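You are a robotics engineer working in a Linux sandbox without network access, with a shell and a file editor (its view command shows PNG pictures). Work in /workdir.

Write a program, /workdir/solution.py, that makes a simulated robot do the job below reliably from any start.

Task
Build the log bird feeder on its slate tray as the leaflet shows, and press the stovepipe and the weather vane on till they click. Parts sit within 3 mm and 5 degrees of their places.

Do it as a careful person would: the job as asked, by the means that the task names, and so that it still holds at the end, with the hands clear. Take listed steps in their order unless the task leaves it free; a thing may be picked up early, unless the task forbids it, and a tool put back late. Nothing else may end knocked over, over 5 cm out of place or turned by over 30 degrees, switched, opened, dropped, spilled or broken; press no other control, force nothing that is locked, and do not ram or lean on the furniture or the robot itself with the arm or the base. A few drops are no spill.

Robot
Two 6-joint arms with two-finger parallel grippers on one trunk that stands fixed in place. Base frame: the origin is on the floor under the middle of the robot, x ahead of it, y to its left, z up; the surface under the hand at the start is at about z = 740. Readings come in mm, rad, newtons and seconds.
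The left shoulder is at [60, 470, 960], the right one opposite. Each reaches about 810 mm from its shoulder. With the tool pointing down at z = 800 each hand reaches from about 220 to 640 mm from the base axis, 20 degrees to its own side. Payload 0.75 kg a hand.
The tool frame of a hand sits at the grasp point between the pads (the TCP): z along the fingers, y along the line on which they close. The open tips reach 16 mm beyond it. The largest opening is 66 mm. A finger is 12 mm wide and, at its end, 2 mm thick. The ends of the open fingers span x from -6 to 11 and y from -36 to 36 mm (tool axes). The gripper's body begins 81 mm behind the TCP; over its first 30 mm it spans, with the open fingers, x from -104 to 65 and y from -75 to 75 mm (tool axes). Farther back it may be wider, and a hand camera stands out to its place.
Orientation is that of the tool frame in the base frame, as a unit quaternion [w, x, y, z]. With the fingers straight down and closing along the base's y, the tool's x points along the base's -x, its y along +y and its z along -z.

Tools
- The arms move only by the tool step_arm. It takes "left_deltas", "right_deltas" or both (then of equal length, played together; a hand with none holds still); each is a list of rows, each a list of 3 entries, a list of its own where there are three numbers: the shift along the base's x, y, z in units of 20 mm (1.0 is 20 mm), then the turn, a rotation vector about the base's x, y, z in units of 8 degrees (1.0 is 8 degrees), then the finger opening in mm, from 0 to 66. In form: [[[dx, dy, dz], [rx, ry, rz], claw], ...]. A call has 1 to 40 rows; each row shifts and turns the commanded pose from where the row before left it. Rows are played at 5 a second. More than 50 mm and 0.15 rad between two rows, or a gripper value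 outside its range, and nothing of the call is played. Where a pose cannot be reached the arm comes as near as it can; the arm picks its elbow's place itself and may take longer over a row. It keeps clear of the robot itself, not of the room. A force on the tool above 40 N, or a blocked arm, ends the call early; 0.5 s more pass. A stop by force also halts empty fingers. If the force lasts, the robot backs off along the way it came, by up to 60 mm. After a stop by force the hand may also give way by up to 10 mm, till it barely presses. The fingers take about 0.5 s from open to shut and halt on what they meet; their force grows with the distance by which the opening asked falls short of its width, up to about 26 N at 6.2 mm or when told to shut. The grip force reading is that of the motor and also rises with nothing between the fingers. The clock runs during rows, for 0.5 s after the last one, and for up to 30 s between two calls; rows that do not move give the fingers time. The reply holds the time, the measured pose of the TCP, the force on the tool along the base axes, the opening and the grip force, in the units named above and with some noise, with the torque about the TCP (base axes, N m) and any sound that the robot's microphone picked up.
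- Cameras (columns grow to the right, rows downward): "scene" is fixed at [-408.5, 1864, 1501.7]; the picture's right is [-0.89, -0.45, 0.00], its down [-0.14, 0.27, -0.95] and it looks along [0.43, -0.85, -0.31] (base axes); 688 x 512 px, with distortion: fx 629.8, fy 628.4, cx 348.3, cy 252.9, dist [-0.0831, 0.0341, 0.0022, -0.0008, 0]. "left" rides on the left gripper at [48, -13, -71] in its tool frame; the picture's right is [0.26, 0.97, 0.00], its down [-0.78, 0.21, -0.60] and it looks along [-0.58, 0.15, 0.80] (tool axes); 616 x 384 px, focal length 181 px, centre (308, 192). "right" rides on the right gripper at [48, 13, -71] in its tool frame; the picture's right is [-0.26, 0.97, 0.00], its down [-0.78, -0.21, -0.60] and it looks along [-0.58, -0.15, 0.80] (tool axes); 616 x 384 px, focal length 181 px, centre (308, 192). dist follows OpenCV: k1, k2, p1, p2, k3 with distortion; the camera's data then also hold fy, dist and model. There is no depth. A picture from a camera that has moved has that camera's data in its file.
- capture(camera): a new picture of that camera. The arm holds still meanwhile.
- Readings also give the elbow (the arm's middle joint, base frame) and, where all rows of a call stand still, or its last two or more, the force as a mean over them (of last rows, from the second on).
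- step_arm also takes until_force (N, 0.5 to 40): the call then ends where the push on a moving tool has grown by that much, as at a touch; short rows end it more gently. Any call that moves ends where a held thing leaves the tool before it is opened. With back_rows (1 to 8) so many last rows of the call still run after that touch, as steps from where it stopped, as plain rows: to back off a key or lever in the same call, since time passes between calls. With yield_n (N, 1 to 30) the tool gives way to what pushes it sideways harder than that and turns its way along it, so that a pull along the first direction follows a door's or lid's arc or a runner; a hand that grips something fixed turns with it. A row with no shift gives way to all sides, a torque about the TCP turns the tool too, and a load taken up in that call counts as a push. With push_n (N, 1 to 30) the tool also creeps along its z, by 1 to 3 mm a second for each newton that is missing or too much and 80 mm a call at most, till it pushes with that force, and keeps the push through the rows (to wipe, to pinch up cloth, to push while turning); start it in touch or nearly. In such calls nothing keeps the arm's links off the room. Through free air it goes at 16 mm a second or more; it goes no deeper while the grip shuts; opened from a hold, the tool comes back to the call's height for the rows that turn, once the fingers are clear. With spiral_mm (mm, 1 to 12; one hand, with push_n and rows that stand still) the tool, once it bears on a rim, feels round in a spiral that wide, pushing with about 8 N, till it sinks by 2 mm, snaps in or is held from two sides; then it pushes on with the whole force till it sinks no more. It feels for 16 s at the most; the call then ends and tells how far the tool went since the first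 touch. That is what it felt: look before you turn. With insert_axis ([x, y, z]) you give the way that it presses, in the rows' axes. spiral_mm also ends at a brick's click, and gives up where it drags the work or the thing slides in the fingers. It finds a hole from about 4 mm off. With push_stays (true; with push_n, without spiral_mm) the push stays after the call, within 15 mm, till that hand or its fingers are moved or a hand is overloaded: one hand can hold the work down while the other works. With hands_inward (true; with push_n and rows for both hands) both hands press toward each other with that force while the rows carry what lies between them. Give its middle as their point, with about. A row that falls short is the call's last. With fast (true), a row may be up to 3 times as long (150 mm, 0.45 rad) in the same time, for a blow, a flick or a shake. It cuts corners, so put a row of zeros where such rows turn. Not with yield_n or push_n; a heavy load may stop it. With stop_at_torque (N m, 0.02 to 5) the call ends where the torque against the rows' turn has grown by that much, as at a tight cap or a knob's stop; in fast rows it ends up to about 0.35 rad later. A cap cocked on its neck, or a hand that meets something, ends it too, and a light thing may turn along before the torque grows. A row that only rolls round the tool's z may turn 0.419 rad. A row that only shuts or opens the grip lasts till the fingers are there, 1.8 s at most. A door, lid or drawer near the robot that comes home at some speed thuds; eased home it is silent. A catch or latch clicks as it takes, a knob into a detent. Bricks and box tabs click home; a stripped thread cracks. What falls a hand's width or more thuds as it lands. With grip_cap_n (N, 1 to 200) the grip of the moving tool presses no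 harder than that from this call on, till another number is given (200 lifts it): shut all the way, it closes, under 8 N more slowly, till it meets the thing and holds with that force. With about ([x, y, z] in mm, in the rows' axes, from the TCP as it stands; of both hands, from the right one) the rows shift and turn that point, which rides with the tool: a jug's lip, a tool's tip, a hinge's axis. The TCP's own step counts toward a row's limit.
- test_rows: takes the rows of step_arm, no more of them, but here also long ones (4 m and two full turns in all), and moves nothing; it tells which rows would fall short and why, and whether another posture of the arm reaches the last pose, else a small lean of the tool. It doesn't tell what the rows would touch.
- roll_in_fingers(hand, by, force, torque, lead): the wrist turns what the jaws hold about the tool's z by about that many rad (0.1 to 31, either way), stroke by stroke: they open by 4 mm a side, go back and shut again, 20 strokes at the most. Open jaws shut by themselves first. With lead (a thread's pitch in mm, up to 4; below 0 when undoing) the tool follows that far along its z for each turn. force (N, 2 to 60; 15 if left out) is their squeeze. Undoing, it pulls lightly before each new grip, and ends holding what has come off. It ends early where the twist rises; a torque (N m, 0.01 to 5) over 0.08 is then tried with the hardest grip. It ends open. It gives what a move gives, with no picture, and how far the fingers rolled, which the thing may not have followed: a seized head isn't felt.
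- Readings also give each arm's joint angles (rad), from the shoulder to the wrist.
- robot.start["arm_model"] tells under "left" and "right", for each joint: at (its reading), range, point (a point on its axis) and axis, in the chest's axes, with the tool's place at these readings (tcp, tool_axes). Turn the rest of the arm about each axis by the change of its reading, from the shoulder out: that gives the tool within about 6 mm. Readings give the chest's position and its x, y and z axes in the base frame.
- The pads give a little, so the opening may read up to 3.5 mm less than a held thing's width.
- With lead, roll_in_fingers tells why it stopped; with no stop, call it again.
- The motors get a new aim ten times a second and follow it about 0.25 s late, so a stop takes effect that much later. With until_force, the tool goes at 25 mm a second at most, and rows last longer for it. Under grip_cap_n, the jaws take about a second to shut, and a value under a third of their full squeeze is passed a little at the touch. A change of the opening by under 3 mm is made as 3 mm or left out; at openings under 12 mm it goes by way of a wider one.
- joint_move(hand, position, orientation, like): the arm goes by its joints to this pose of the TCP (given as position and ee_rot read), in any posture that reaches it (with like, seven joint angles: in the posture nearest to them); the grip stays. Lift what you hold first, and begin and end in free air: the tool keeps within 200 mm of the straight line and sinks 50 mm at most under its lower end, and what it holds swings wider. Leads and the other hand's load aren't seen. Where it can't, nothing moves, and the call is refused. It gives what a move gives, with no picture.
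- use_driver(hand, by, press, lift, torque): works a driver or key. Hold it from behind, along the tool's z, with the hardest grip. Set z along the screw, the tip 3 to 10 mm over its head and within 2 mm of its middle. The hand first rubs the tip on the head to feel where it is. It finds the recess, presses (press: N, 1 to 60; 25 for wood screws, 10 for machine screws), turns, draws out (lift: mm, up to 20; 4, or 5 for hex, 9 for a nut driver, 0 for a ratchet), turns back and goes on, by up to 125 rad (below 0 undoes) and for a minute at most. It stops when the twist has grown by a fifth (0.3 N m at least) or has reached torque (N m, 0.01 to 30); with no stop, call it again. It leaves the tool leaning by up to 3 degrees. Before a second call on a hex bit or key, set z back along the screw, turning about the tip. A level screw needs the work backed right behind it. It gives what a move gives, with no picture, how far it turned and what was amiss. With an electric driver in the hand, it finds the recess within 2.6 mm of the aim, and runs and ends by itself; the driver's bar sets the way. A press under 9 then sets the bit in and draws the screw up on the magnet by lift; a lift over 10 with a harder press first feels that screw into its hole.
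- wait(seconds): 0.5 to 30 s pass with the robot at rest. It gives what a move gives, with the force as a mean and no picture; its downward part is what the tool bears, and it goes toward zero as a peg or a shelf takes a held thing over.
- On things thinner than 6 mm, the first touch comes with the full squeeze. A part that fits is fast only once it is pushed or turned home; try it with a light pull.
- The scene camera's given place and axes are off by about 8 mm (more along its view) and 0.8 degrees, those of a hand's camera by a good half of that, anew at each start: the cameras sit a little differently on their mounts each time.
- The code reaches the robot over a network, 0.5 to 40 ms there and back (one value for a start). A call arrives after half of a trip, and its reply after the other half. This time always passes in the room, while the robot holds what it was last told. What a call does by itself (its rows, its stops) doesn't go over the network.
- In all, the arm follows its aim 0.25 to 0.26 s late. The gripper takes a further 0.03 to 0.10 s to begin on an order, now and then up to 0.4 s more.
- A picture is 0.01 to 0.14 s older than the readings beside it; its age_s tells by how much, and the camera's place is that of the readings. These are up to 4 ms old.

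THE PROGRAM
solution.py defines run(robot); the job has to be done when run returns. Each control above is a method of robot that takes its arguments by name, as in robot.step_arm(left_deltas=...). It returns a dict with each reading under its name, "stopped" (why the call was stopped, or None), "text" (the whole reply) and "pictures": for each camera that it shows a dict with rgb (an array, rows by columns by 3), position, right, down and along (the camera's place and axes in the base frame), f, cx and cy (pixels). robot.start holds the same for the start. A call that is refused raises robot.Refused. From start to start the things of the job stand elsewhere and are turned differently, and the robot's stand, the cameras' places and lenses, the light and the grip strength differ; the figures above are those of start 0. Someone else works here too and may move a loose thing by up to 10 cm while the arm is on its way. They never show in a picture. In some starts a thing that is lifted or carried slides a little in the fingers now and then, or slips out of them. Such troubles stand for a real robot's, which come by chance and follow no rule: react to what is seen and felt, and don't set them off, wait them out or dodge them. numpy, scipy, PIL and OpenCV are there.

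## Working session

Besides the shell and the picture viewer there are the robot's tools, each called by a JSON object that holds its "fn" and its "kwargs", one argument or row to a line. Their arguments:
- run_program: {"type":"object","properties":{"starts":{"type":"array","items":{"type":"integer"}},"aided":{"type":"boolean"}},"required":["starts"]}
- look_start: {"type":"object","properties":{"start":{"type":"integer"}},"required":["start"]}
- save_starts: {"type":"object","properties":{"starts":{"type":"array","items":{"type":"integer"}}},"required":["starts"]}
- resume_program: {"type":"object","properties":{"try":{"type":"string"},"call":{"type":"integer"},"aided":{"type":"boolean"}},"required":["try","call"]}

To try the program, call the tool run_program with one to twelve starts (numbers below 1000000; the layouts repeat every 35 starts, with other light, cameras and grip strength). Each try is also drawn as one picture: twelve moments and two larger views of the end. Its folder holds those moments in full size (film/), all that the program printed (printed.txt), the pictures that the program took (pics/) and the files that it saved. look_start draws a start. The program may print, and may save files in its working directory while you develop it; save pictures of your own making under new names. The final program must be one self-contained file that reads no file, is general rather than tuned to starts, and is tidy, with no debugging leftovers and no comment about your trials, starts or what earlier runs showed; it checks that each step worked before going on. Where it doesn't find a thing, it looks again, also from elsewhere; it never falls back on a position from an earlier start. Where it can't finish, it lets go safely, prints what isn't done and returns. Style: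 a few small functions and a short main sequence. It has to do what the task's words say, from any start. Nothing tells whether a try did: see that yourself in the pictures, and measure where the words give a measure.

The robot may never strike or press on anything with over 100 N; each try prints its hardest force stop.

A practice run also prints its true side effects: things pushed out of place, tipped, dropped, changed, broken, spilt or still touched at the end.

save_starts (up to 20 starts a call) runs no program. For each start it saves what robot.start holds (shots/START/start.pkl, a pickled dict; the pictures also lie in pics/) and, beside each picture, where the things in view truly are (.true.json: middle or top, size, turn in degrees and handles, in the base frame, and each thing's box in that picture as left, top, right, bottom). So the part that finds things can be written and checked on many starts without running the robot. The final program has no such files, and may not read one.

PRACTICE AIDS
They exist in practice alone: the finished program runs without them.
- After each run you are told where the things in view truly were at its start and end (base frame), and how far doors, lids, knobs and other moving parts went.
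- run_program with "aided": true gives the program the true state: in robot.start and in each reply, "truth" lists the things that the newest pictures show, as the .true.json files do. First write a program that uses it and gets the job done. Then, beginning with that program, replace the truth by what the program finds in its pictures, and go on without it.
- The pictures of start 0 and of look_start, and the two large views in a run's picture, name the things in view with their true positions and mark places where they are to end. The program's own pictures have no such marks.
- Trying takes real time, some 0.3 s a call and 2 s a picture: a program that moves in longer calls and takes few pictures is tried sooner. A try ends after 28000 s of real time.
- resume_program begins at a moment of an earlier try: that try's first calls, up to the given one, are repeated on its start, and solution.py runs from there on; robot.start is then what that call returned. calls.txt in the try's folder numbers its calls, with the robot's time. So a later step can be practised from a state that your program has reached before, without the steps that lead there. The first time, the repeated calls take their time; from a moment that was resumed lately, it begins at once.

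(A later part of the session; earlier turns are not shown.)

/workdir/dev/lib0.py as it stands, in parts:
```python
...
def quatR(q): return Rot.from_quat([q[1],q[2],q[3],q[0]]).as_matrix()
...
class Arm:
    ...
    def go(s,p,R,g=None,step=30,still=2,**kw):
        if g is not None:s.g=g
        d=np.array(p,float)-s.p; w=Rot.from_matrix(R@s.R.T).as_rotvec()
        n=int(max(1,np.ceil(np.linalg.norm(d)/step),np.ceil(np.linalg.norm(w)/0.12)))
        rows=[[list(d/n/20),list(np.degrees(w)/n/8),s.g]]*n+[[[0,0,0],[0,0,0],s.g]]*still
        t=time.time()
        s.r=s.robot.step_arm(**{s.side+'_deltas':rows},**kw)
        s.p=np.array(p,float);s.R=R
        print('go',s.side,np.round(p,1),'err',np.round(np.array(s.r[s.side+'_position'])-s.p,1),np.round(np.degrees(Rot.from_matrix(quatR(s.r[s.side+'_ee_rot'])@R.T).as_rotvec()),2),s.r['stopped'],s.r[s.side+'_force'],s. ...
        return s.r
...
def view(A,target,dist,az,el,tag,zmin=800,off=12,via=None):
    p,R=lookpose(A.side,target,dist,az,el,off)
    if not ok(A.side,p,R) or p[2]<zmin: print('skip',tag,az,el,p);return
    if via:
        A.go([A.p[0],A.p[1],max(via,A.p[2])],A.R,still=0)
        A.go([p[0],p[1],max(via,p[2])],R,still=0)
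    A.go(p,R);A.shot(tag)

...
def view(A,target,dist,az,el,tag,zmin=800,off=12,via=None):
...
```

View /tmp/a.png

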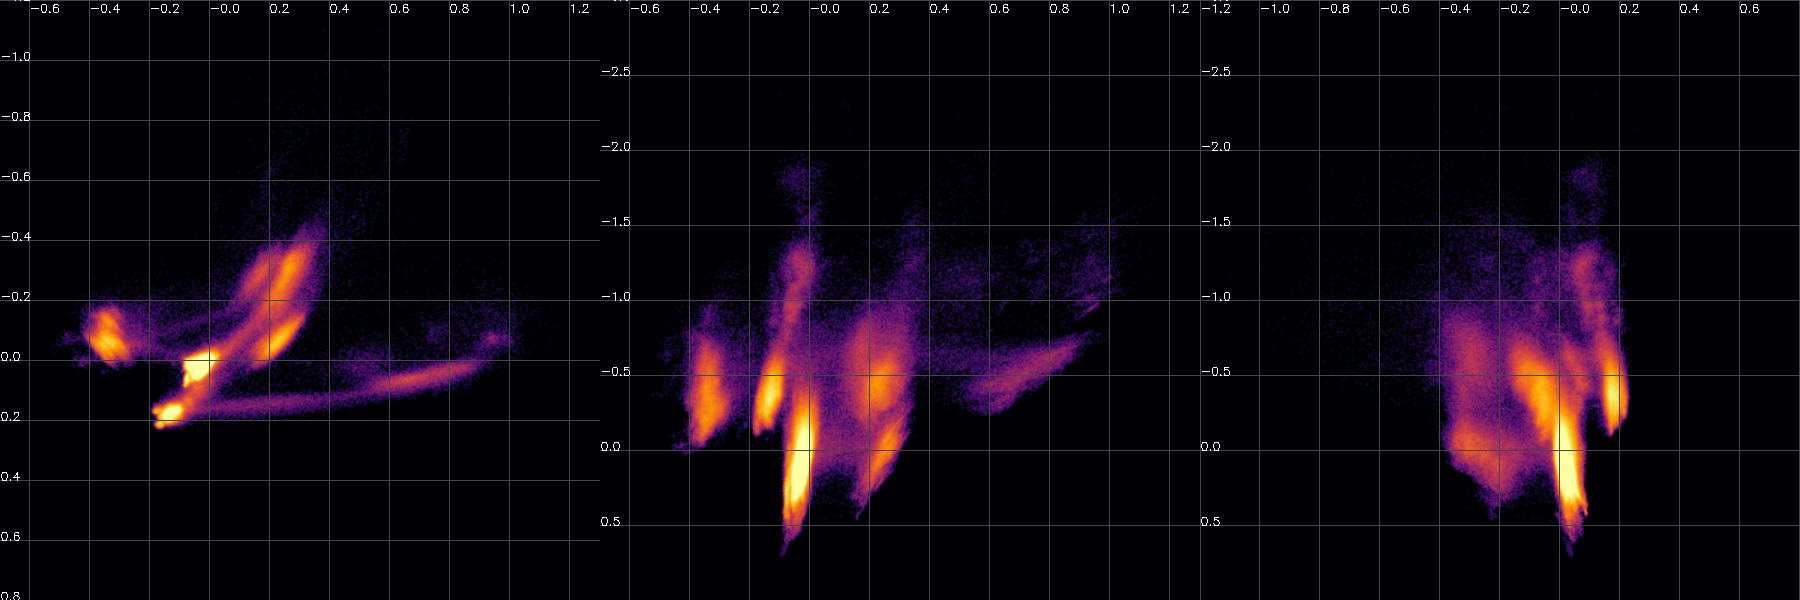

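View /tmp/b.png

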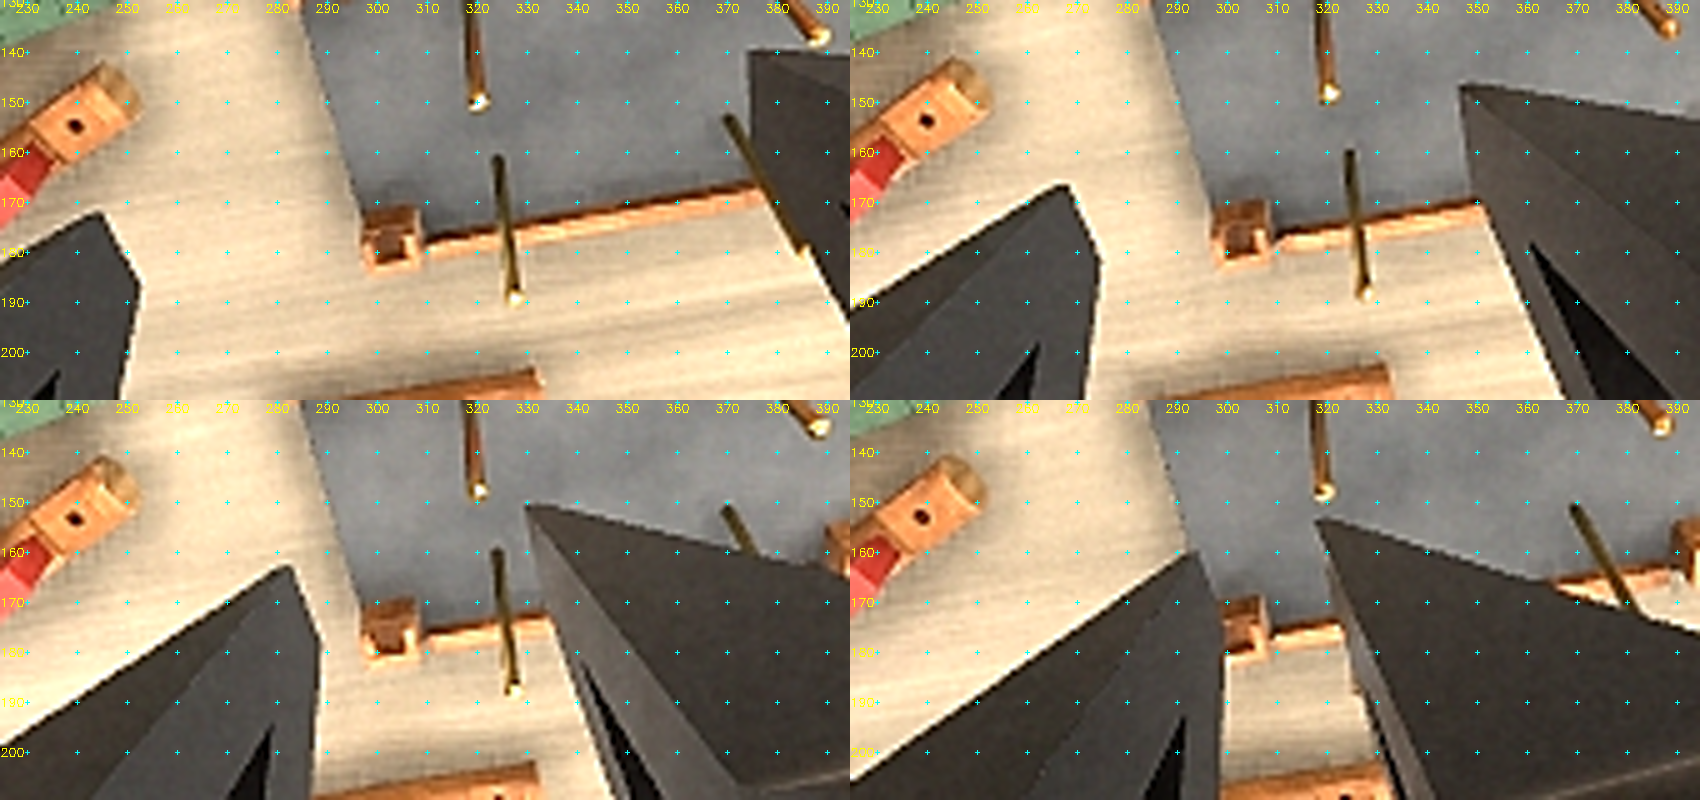

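```bash
cd /workdir; cat > dev/fing.py <<'EOF'
import numpy as np,pickle,sys
sys.path.insert(0,'dev')
from lib0 import *
from scipy.optimize import least_squares
np.set_printoptions(precision=2,suppress=True,linewidth=200)
L=pickle.load(open('runs/008_start190/log.pkl','rb'))
Ms=[];ts=[]
for l in L:
    p=l['pic'];Rc=np.array([p['right'],p['down'],p['along']]).T;r=l['read'];R=quatR(r['right_ee_rot'])
    Ms.append(R.T@Rc);ts.append(R.T@(p['position']-r['right_position']))
M=np.mean(Ms,0);t=np.mean(ts,0);print(np.round(M.T,4).tolist(),t,np.std(ts,0))
def tri(name,obs):
    def f(x):
        o=[]
        for g,u,v in obs:
            d=(np.array([x[0],x[1]+g/2,x[2]])-t)@M
            o+=[d[0]/d[2]*181+307.5-u,d[1]/d[2]*181+191.5-v]
        return o
    s=least_squares(f,[0,0,0]);print(name,s.x,np.abs(s.fun).max())
tri('A+',[(65.9,374,139.3),(40,346.3,146.3),(24.1,329.7,150.3),(11.9,317.5,153.3)])
tri('A-',[(-65.9,244.5,171.5),(-40,267.5,166),(-24.1,282.3,162.3),(-11.9,293.8,159.5)])
tri('B-',[(-65.9,253,186.5),(-40,274.5,182),(-24.1,288.7,178),(-11.9,299.8,175.5)])
tri('apex',[(-65.9,236.5,203.5),(-40,262.5,197.5),(-24.1,279,194),(-11.9,292,192.5)])
tri('wbr',[(-65.9,194,376),(-40,233,374),(-24.1,260,372),(0,305,370)])
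tri('wl',[(-65.9,71,333),(-40,129,327),(-24.1,169,322),(0,243,316)])
tri('bl',[(-65.9,22,335),(-40,88,327),(-24.1,132,322),(0,216,315)])
tri('outer bulge',[(-24.1,33,340),(0,99,325)])
tri('inner bottom',[(-65.9,210,368),(-40,246,368),(-24.1,272,368)])
tri('kink+',[(65.9,495,185),(40,420,200),(24.1,373,207)])
tri('outer kink+',[(40,520,173),(24.1,470,182),(0,395,195)])
EOF
python3 dev/fing.py
```

```text
[[-0.2565, 0.9665, -0.0003], [-0.7757, -0.206, -0.5965], [-0.5766, -0.1528, 0.8026]] [ 48.53  12.91 -71.06] [0.58 0.58 0.59]
A+ [10.82  2.   10.95] 0.13529666076516378
A- [10.51  1.7  11.11] 0.08968601016491107
B- [ 0.76  1.93 10.86] 0.5398893213365739
apex [ 4.09 -0.03 -6.83] 0.9037336220894474
wbr [-13.82  -4.53 -61.02] 1.0045426974883753
wl [ 21.68  -4.27 -60.52] 2.3495297822253747
bl [ 26.94  -4.69 -62.09] 2.4427130420891103
outer bulge [ 27.7  -21.12 -62.64] 3.818713687292984
inner bottom [-20.68  -4.65 -58.75] 2.0974515551876607
kink+ [ 22.5    7.41 -44.74] 2.1206100238540557
outer kink+ [ 24.51  23.37 -44.87] 1.7367973491825524
```

```bash
mkdir -p /workdir/dev/src; cd /workdir/dev; cat > src/10_geometry.py <<'EOF'
# ---------------------------------------------------------------- poses

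X, Y, Z = np.eye(3)
DOWNWARD = np.diag([-1.0, 1.0, -1.0])


def pose(position=(0, 0, 0), rotation=np.eye(3)):
    result = np.eye(4)
    result[:3, :3], result[:3, 3] = rotation, position
    return result


def turn(vector):
    """The rotation matrix of a rotation vector."""
    return cv2.Rodrigues(np.array(vector, float))[0]


def spin(axis, degrees):
    return turn(axis * np.radians(degrees))


def turn_vector(rotation):
    return Rotation.from_matrix(rotation).as_rotvec()


def shifted(frame, offset):
    return pose(offset) @ frame


def moved(frame, points):
    return points @ frame[:3, :3].T + frame[:3, 3]


def unit(vectors):
    return vectors / (norm(vectors, axis=-1, keepdims=True) + 1e-12)


def heading(frame):
    """The direction of a frame's x axis on the table, in degrees."""
    return np.degrees(np.arctan2(frame[1, 0], frame[0, 0]))


# ---------------------------------------------------------------- shapes

class Shape:
    """A rigid thing made of convex solids, each given as (material, corner points)."""

    def __init__(self, solids):
        self.materials = np.array([MATERIAL[name] for name, _ in solids])
        self.corners = np.vstack([points for _, points in solids])
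        self.middles = np.array([np.mean(points, axis=0) for _, points in solids])
        planes, ends, sides, owners, first = [], [], [], [], 0
        for index, (_, points) in enumerate(solids):
            hull = ConvexHull(points)
            planes.append(np.unique(hull.equations.round(5) + 0.0, axis=0))
            normals = hull.equations[:, :3]
            for face, corner in np.argwhere(hull.neighbors > np.arange(len(normals))[:, None]):
                pair = normals[[face, hull.neighbors[face, corner]]]
                if pair[0] @ pair[1] < 0.9999:
                    ends.append(first + np.delete(hull.simplices[face], corner))
                    sides.append(pair)
                    owners.append(index)
            first += len(points)
        self.ends, self.sides, self.owners = np.array(ends), np.array(sides), np.array(owners)
        self.planes = np.vstack(planes).astype(np.float32)
        self.starts = np.cumsum([0] + [len(group) for group in planes[:-1]])
        self.low, self.high = self.corners.min(axis=0), self.corners.max(axis=0)
        self.outlines = [np.array(points, float) for _, points in solids]

    def hit(self, eye, rays):
        """How far along each ray from the eye the shape is met, and the material there."""
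        depth, material = np.full(len(rays), np.inf), np.zeros(len(rays), int)
        with np.errstate(all='ignore'):
            slabs = (np.array([self.low, self.high]) - eye)[:, None] / rays
            near = slabs.min(axis=0).max(axis=1) <= slabs.max(axis=0).min(axis=1)
            if near.any():
                slope = rays[near].astype(np.float32) @ self.planes[:, :3].T
                reach = -(self.planes @ np.append(eye, 1).astype(np.float32)) / slope
                enter = np.maximum.reduceat(np.where(slope < 0, reach, -np.inf), self.starts, axis=1)
                leave = np.minimum.reduceat(np.where(slope >= 0, reach, np.inf), self.starts, axis=1)
                enter[(enter > leave) | (enter < 0)] = np.inf
                depth[near], material[near] = enter.min(axis=1), self.materials[enter.argmin(axis=1)]
        return depth, material


def box(x, y, z):
    return np.array([(a, b, c) for a in x for b in y for c in z], float)


def both(half):
    return -half, half


def lathe(profile, x=0.0, y=0.0, sides=16):
    """The points of a solid of revolution about an upright axis, from (z, radius) pairs."""
    angles = np.arange(sides) * 2 * np.pi / sides
    return np.array([(x + r * np.cos(a), y + r * np.sin(a), z) for z, r in profile for a in angles])


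def rod(profile, squareness, sides=24):
    """The points of a rod along x with a rounded square section, from (x, half width) pairs."""
    angles = np.arange(sides) * 2 * np.pi / sides
    ring = np.column_stack([np.cos(angles), np.sin(angles)])
    ring /= norm(ring, squareness, axis=1, keepdims=True)
    return np.array([(x, *(half * point)) for x, half in profile for point in ring])


def plate(outline, thickness):
    """The points of a flat plate in the x-z plane."""
    return np.array([(x, y, z) for x, z in outline for y in both(thickness / 2)], float)


def disc(x, z, radius):
    return 'hole', lathe([(z - 0.05, radius), (z + 0.05, radius)], x)
EOF
cat > src/20_vision.py <<'EOF'
# ---------------------------------------------------------------- seeing

class View:
    """One picture of a hand camera, with the camera's pose as far as it is known."""

    def __init__(self, picture, camera, white, hand=()):
        self.rgb = cv2.GaussianBlur(picture['rgb'].astype(np.float32), (0, 0), 0.6)
        self.camera, self.white, self.hand = camera, white, hand
        self.focal, self.centre = picture['f'], np.array([picture['cx'], picture['cy']]) - 0.5

    def pixels(self, points):
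        local = moved(inv(self.camera), points)
        return self.centre + self.focal * local[..., :2] / np.maximum(local[..., 2:], 1.0)

    def rays(self, pixels):
        flat = (pixels - self.centre) / self.focal
        return np.concatenate([flat, np.ones_like(flat[..., :1])], axis=-1) @ self.camera[:3, :3].T

    def on_level(self, pixels, height):
        rays, eye = self.rays(pixels), self.camera[:3, 3]
        return eye + rays * (height - eye[2]) / np.minimum(rays[..., 2:], -1e-3)

    def inside(self, pixels, margin=3):
        return np.all((pixels > margin) & (pixels < np.array(self.rgb.shape[1::-1]) - 1 - margin), axis=-1)

    def colours(self, pixels):
        return cv2.remap(self.rgb, pixels.astype(np.float32), None, cv2.INTER_CUBIC, borderMode=cv2.BORDER_REPLICATE)

    def likeness(self, colours, material):
        """From 0 to 1: how well colours suit a material, judged against the table's colour."""
        red, green, blue = np.moveaxis(np.log((np.maximum(colours, 0) + 4) / (self.white + 4)), -1, 0)
        seen = np.stack([red - green, blue - green, green], axis=-1)
        beyond = np.maximum(PALETTE[material, :, 0] - seen, seen - PALETTE[material, :, 1]).clip(0)
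        return np.exp(-0.5 * np.sum((beyond / (0.05, 0.05, 0.2)) ** 2, axis=-1))

    def cast(self, pixels, things):
        """For each pixel: the depth, material and index of the first of the things (or the hand) on its ray."""
        rays, eye = self.rays(pixels), self.camera[:3, 3]
        depth, material, which = np.full(len(rays), np.inf), np.zeros(len(rays), int), np.full(len(rays), -1)
        for index, (shape, frame) in enumerate([*things, *((s, self.camera @ f) for s, f in self.hand)]):
            there, stuff = shape.hit((eye - frame[:3, 3]) @ frame[:3, :3], rays @ frame[:3, :3])
            nearer = there < depth
            depth[nearer], material[nearer], which[nearer] = there[nearer], stuff[nearer], index
        return depth, material, which


def outline(view, shape, frame, spacing):
    """Points on the silhouettes of a shape's solids, with their outward normals in the picture and materials."""
    eye = moved(inv(frame), view.camera[:3, 3])
    ends = shape.corners[shape.ends]
    facing = np.einsum('ijk,ik->ij', shape.sides, eye - ends[:, 0]) > 0
    edges = np.flatnonzero(facing[:, 0] != facing[:, 1])
    length = norm(np.diff(view.pixels(moved(frame, ends[edges])), axis=1)[:, 0], axis=1)
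    count = np.ceil(length.clip(0.1, 400) / spacing).astype(int)
    share = ((np.arange(count.sum()) - np.repeat(np.cumsum(count) - count, count) + 0.5) / np.repeat(count, count))[:, None]
    weight = np.repeat(np.minimum(length / count / spacing, 1), count)
    edges = np.repeat(edges, count)
    start, end, owner = ends[edges, 0], ends[edges, 1], shape.owners[edges]
    across = np.cross(start - eye, end - eye)
    across *= -np.sign(np.sum(across * (shape.middles[owner] - eye), axis=1, keepdims=True))
    normals = unit((across @ frame[:3, :3].T @ view.camera[:3, :3])[:, :2])
    return moved(frame, start + share * (end - start)), normals, shape.materials[owner], weight, shape.ends[edges], share


def visible_edges(view, things, others, spacing):
    """The outline points of things at which the picture should show a change of material."""
    parts = [outline(view, shape, frame, spacing) for shape, frame in things]
    owner = np.repeat(np.arange(len(parts)), [len(part[0]) for part in parts])
    points, normals, inner, weight, ends, share = (np.concatenate(column) for column in zip(*parts))
    pixels, distance = view.pixels(points), moved(inv(view.camera), points)[:, 2]
    keep = view.inside(pixels) & (distance > 15)
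    points, normals, inner, weight, owner, pixels, distance, ends, share = (
        array[keep] for array in (points, normals, inner, weight, owner, pixels, distance, ends, share))
    probes = np.concatenate([pixels + normals * step for step in (-1.0, 0.15, 2.0)])
    depth, material, which = (array.reshape(3, -1) for array in view.cast(probes, [*things, *others]))
    outer = material[2]
    keep = (which[0] == owner) & (material[0] == inner) & (depth[1] > distance - 0.8) & (material[1] == outer)
    keep &= (outer != inner) & (outer != MATERIAL['finger'])
    return points[keep], normals[keep], inner[keep], outer[keep], weight[keep], owner[keep], ends[keep], share[keep]


def edge_strengths(view, pixels, normals, inner, outer, reach):
    """Along each normal: where the picture has edges, and how well each suits the two materials."""
    steps = np.arange(-reach - 2.0, reach + 2.1, 0.5)
    line = pixels[:, None] + normals[:, None] * steps[:, None]
    along = normals[:, None, ::-1] * (1, -1)
    colours = (view.colours(line + 0.7 * along) + view.colours(line - 0.7 * along)) / 2
    slope = norm(colours[:, 2:] - colours[:, :-2], axis=2)
    before, here, after = slope[:, 2:-4], slope[:, 3:-3], slope[:, 4:-2]
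    peak = (here > before) & (here >= after)
    offsets = steps[4:-4] + np.where(peak, 0.25 * (after - before) / (2 * here - before - after + 1e-6), 0)
    within, without = colours[:, 1:-7], colours[:, 7:-1]
    suits = view.likeness(within, inner[:, None]) * (0.25 + 0.75 * view.likeness(without, outer[:, None]))
    contrast = here / (norm(colours[:, 4:-4], axis=2) + 20)
    return offsets, peak * suits * contrast / (contrast + 0.05)


def align(view, things, others, pivot, spread, reaches=(8, 4, 2, 2), spacing=3.0):
    """Move things as one body till their outlines lie on the picture's edges.

    The motion is about the frame pivot; spread gives its expected size along and about that frame's axes
    (mm, degrees). Returns the motion and the share of the outline that was found.
    """
    stiffness = np.diag(1 / np.concatenate([spread[:3], np.radians(spread[3:])]) ** 2)
    twist, motion, found = np.zeros(6), np.eye(4), 0.0
    for reach in reaches:
        points, normals, inner, outer, weight, *_ = visible_edges(
            view, [(shape, motion @ frame) for shape, frame in things], others, spacing * (1 + (reach > 4)))
        if len(points) < 8:
            return motion, 0.0
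        pixels, local = view.pixels(points), moved(inv(motion @ pivot), points)
        offsets, strength = edge_strengths(view, pixels, normals, inner, outer, reach)
        rows = np.arange(len(points))
        for width in np.geomspace(reach, max(reach / 5, 0.7), 6):
            seen = moved(inv(view.camera) @ motion @ pivot, local)
            error = offsets - np.sum((view.pixels(moved(motion @ pivot, local)) - pixels) * normals, axis=1)[:, None]
            trust = strength / (1 + (error / width) ** 2) ** 2
            best = trust.argmax(axis=1)
            error, trust = error[rows, best], trust[rows, best] * weight
            pull = np.column_stack([normals, -np.sum(normals * seen[:, :2], axis=1) / seen[:, 2]])
            pull = pull * view.focal / seen[:, 2:] @ view.camera[:3, :3].T @ pivot[:3, :3]
            jacobian = np.hstack([pull, np.cross(local @ turn(twist[3:]).T, pull)])
            weighted = jacobian.T * trust / width ** 2
            twist += np.linalg.solve(weighted @ jacobian + stiffness, weighted @ error - stiffness @ twist)
            motion = pivot @ pose(twist[:3], turn(twist[3:])) @ inv(pivot)
        found = np.sum(weight * (strength[rows, best] > 0.12) * (abs(error) < 1.2)) / weight.sum()
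    return motion, found
EOF
cat > src/00_head.py <<'EOF'
import cv2
import numpy as np
from numpy.linalg import inv, norm
from scipy.spatial import ConvexHull
from scipy.spatial.transform import Rotation

# Ranges of log(red / green), log(blue / green) and log(green), each relative to the table's colour.
COLOURS = {
    'table': [(-0.08, 0.06), (-0.08, 0.10), (-1.6, 0.8)],
    'pine': [(0.15, 0.55), (-0.70, -0.18), (-1.6, 0.5)],
    'walnut': [(0.15, 0.50), (-0.30, 0.02), (-2.0, 0.0)],
    'grain': [(0.03, 0.25), (-0.50, -0.10), (-1.8, 0.0)],
    'birch': [(-0.08, 0.06), (-0.12, 0.10), (-0.8, 1.0)],
    'slate': [(-0.22, -0.06), (0.10, 0.28), (-1.8, 0.0)],
    'red': [(0.45, 1.30), (-0.20, 0.18), (-2.2, -0.1)],
    'green': [(-0.80, -0.22), (-0.25, 0.15), (-2.2, 0.1)],
    'brass': [(-0.05, 0.45), (-1.30, -0.15), (-1.8, 0.9)],
    'copper': [(0.28, 1.00), (-1.20, -0.25), (-1.8, 0.6)],
    'black': [(-0.22, 0.02), (0.00, 0.28), (-3.5, -0.5)],
    'hole': [(-0.20, 0.50), (-0.60, 0.25), (-4.0, -1.0)],
    'finger': [(-0.22, 0.02), (0.00, 0.28), (-3.5, -0.6)],
}
MATERIAL = {name: index for index, name in enumerate(COLOURS)}
PALETTE = np.array(list(COLOURS.values()), np.float32)
EOF
cat > calib.py <<'EOF'
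import pickle,sys
for f in ['00_head','10_geometry','20_vision']: exec(open(f'/workdir/dev/src/{f}.py').read())
np.set_printoptions(precision=2,suppress=True,linewidth=200)
def camof(p):
    R=np.array([p['right'],p['down'],p['along']]).T;u,_,v=np.linalg.svd(R)
    return pose(p['position'],u@v)
MOUNT={s:pose([48.5,13*k,-71],Rotation.from_matrix(np.array([[-0.2565*k,0.9665,0],[-0.7757,-0.206*k,-0.5965],[-0.5766,-0.1528*k,0.8026]]).T).as_matrix()) for s,k in [('right',1),('left',-1)]}
def finger(sign):
    pts=[(x,y,z) for z,x0,x1,y0,y1 in [(16,-5,5,0,1.5),(-40,-22,19,5,22),(-58,-27,23,6,25),(-81,-27,20,6,25)] for x in (x0,x1) for y in (y0,y1)]
    return Shape([('finger',np.array(pts)*(1,sign,1))])
FING={1:finger(1),-1:finger(-1)}
def white_of(p):
    v=View(p,camof(p),None);px=np.stack(np.meshgrid(np.arange(0,616,3),np.arange(0,135,3)),-1)
    P=v.on_level(px,740);m=(P[...,0]>290)&(P[...,0]<600)&(abs(P[...,1])<450)
    c=v.colours(px)[m];ch=np.log(c[:,0]+4)-np.log(c[:,2]+4)
    k=(abs(ch-0.28)<0.2)&(c[:,1]>np.percentile(c[:,1],40))
    return np.median(c[k],0)
def mkview(l,white,off=(0,0,0)):
    g=l['read'][l['side']+'_finger_gap'];m=inv(shifted(MOUNT[l['side']],off))
    return View(l['pic'],camof(l['pic']),white,[(FING[s],m@pose([0,s*g/2,0])) for s in (1,-1)])
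def draw(view,things,others=(),s=3,roi=None,gain=1.5):
    im=cv2.resize(np.clip(view.rgb[...,::-1]*gain,0,255).astype(np.uint8),None,fx=s,fy=s,interpolation=cv2.INTER_CUBIC)
    points,normals,inner,outer,weight,*_=visible_edges(view,things,others,3.0)
    px=view.pixels(points)
    if len(px):
        off,st=edge_strengths(view,px,normals,inner,outer,2)
        good=((st>0.12)&(abs(off)<1.2)).any(1)
        for p,g in zip(px,good): cv2.circle(im,tuple(((p+.5)*s*16-8).astype(int)),14,(0,255,0) if g else (255,0,255),-1,cv2.LINE_AA,4)
    if roi is None: roi=(158,0,458,200)
    return np.ascontiguousarray(im[roi[1]*s:roi[3]*s,roi[0]*s:roi[2]*s][::-1,::-1])
def sheet(ims,cols,path='/tmp/a.png'):
    ims=list(ims)
    while len(ims)%cols: ims.append(ims[0]*0)
    cv2.imwrite(path,np.vstack([np.hstack(ims[i:i+cols]) for i in range(0,len(ims),cols)]))
def calibrate(views,frames,make,P,free,rounds=(6,4,3,2,2,2),prior=3.0):
    """joint fit of the poses (one a view) and the free dimensions"""
    P=dict(P)
    for reach in rounds:
        shape=Shape(make(P));V0=shape.corners
        dV=[(np.vstack([p for _,p in make({**P,k:P[k]+0.01})])-V0)/0.01 for k in free]
        n=len(free);H=np.eye(n+6*len(views))*1e-6;g=np.zeros(len(H));H[:n,:n]+=np.eye(n)/prior**2;res=[]
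        for i,v in enumerate(views):
            m,f=align(v,[(shape,frames[i])],[],frames[i],np.array([10,10,10,3,3,3.]),(reach,));frames[i]=m@frames[i];F=frames[i]
            points,normals,inner,outer,weight,owner,ends,share=visible_edges(v,[(shape,F)],[],2.0)
            off,st=edge_strengths(v,v.pixels(points),normals,inner,outer,reach)
            tr=st/(1+(off/(reach/3))**2)**2;b=tr.argmax(1);r=np.arange(len(b));e=off[r,b];w=tr[r,b]*weight
            seen=moved(inv(v.camera),points);local=moved(inv(F),points)
            pull=np.column_stack([normals,-np.sum(normals*seen[:,:2],1)/seen[:,2]])*v.focal/seen[:,2:]@v.camera[:3,:3].T@F[:3,:3]
            J=np.zeros((len(e),len(H)))
            for k,d in enumerate(dV): J[:,k]=np.sum(pull*(d[ends[:,0]]*(1-share)+d[ends[:,1]]*share),1)
            J[:,n+6*i:n+6*i+6]=np.hstack([pull,np.cross(local,pull)])
            H+=J.T*w@J;g+=J.T*w@e;res.append((round(f,2),round(np.sqrt(np.sum(w*e*e)/w.sum()),2)))
        x=np.linalg.solve(H,g);sd=np.sqrt(np.diag(inv(H)))*0.4
        for k,d in zip(free,x): P[k]+=d
        for i in range(len(views)): t=x[n+6*i:n+6*i+6];frames[i]=frames[i]@pose(t[:3],turn(t[3:]))
    print([tuple(map(float,r)) for r in res]);print(', '.join(f'{k}={P[k]:.2f}({s:.2f})' for k,s in zip(free,sd)))
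    return P
EOF
cat > cal_tray.py <<'EOF'
exec(open('/workdir/dev/calib.py').read())
L=pickle.load(open('/workdir/runs/008_start190/log.pkl','rb'))
white=white_of(L[34]['pic']);print(white)
def tray(P):
    t=P['t'];s=[('slate',box(both(P['hx']),both(P['hy']),(-t,0))),
      ('red',box((-P['r0'],-P['r1']),both(P['ry']),(0,P['rz']))),
      ('pine',box((P['b0'],P['b1']),both(P['by']),(0,P['bz'])))]
    for i in (1,-1):
        for j in (1,-1):
            s.append(('brass',lathe([(0,P['pr']),(P['ph'],P['pr']),(P['pt'],P['ptr'])],35*i,45*j)))
            m=np.array([i,j,1]);y0,y1=P['cy']-P['cw'],P['cy']+P['cw']
            s.append(('pine',box((P['c0'],P['c1']),(y0,y1),(0,P['cz0']))*m))
            s.append(('pine',box((P['c1']-P['ce'],P['c1']),(y0,y1),(P['cz0'],P['cz1']))*m))
            s.append(('pine',box((P['c0'],P['c1']-P['ce']),(y0,y0+P['cs']),(P['cz0'],P['cz1']))*m))
            s.append(('pine',box((P['c0'],P['c1']-P['ce']),(y1-P['cs'],y1),(P['cz0'],P['cz1']))*m))
    return s
P=dict(t=10,hx=75,hy=102,r0=74,r1=66,ry=80,rz=6,b0=68,b1=74,by=80,bz=6,pr=2.5,ph=86,pt=89,ptr=1.0,cy=89,cw=11,c0=48,c1=64,cz0=14,cz1=24,ce=4,cs=4)
if __name__=='__main__':
    ids=list(range(11));views=[mkview(L[i],white,(-5.7,-1.8,5)) for i in ids];frames=[pose([456,-162,750],spin(Z,-2)) for i in ids]
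    sh=Shape(tray(P))
    import time;t0=time.time()
    for i,v in enumerate(views):
        m,f=align(v,[(sh,frames[i])],[],frames[i],np.array([10,10,10,3,3,3.]),(20,12,8,4));frames[i]=m@frames[i];print(i,f,frames[i][:3,3],np.degrees(turn_vector(frames[i][:3,:3])))
    print(time.time()-t0)
    P=calibrate(views,frames,tray,P,[k for k in P if k not in('ptr',)],rounds=(8,6,6,4,4,3,3,2,2,2))
    sh=Shape(tray(P));pickle.dump((P,frames),open('/tmp/tray.pkl','wb'))
    sheet([draw(v,[(sh,f)]) for v,f in list(zip(views,frames))[1:7]+list(zip(views,frames))[9:11]][:6],2)
EOF
python3 cal_tray.py
```

```text
[122.74 109.03  90.11]
0 0.5947183534309728 [ 450.7  -155.43  761.54] [-0.14  1.91 -2.43]
1 0.7156325881046316 [ 455.12 -160.45  760.67] [-0.81  1.61 -2.87]
2 0.5358138744041863 [ 445.49 -158.38  756.67] [-1.38  4.04 -2.21]
3 0.7860911776361613 [ 445.96 -154.45  753.98] [-1.1   2.86 -0.94]
4 0.8079472806802152 [ 448.47 -156.82  754.74] [ 0.2   2.17 -1.97]
5 0.7496296826107919 [ 449.75 -157.9   760.37] [-1.15  2.42 -1.37]
6 0.5515371363583406 [ 453.82 -159.94  764.05] [-2.07  0.81 -1.53]
7 0.647296514206071 [ 451.08 -160.27  753.79] [-3.78  1.1  -1.89]
8 0.5354197343322142 [ 457.97 -152.82  753.5 ] [-0.34  0.55 -1.55]
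9 0.6897612755276162 [ 451.04 -155.49  757.97] [ 1.37  2.13 -0.83]
10 0.785681669136637 [ 455.79 -158.05  756.67] [-1.11  2.79 -1.35]
0.4237961769104004
[(0.89, 0.21), (0.98, 0.19), (0.9, 0.22), (0.88, 0.2), (0.9, 0.19), (0.86, 0.16), (0.76, 0.18), (0.9, 0.21), (0.98, 0.17), (0.82, 0.22), (0.88, 0.2)]
t=11.21(0.10), hx=71.96(0.03), hy=105.34(0.03), r0=72.03(0.02), r1=64.13(0.03), ry=79.80(0.08), rz=8.22(0.08), b0=65.88(0.08), b1=71.38(0.06), by=79.47(0.19), bz=8.63(0.10), pr=2.46(0.00), ph=91.57(0.13), pt=93.24(0.13), cy=92.99(0.02), cw=10.86(0.02), c0=48.16(0.03), c1=63.79(0.03), cz0=15.55(0.17), cz1=24.49(0.05), ce=6.05(1.17), cs=4.01(0.10)
```

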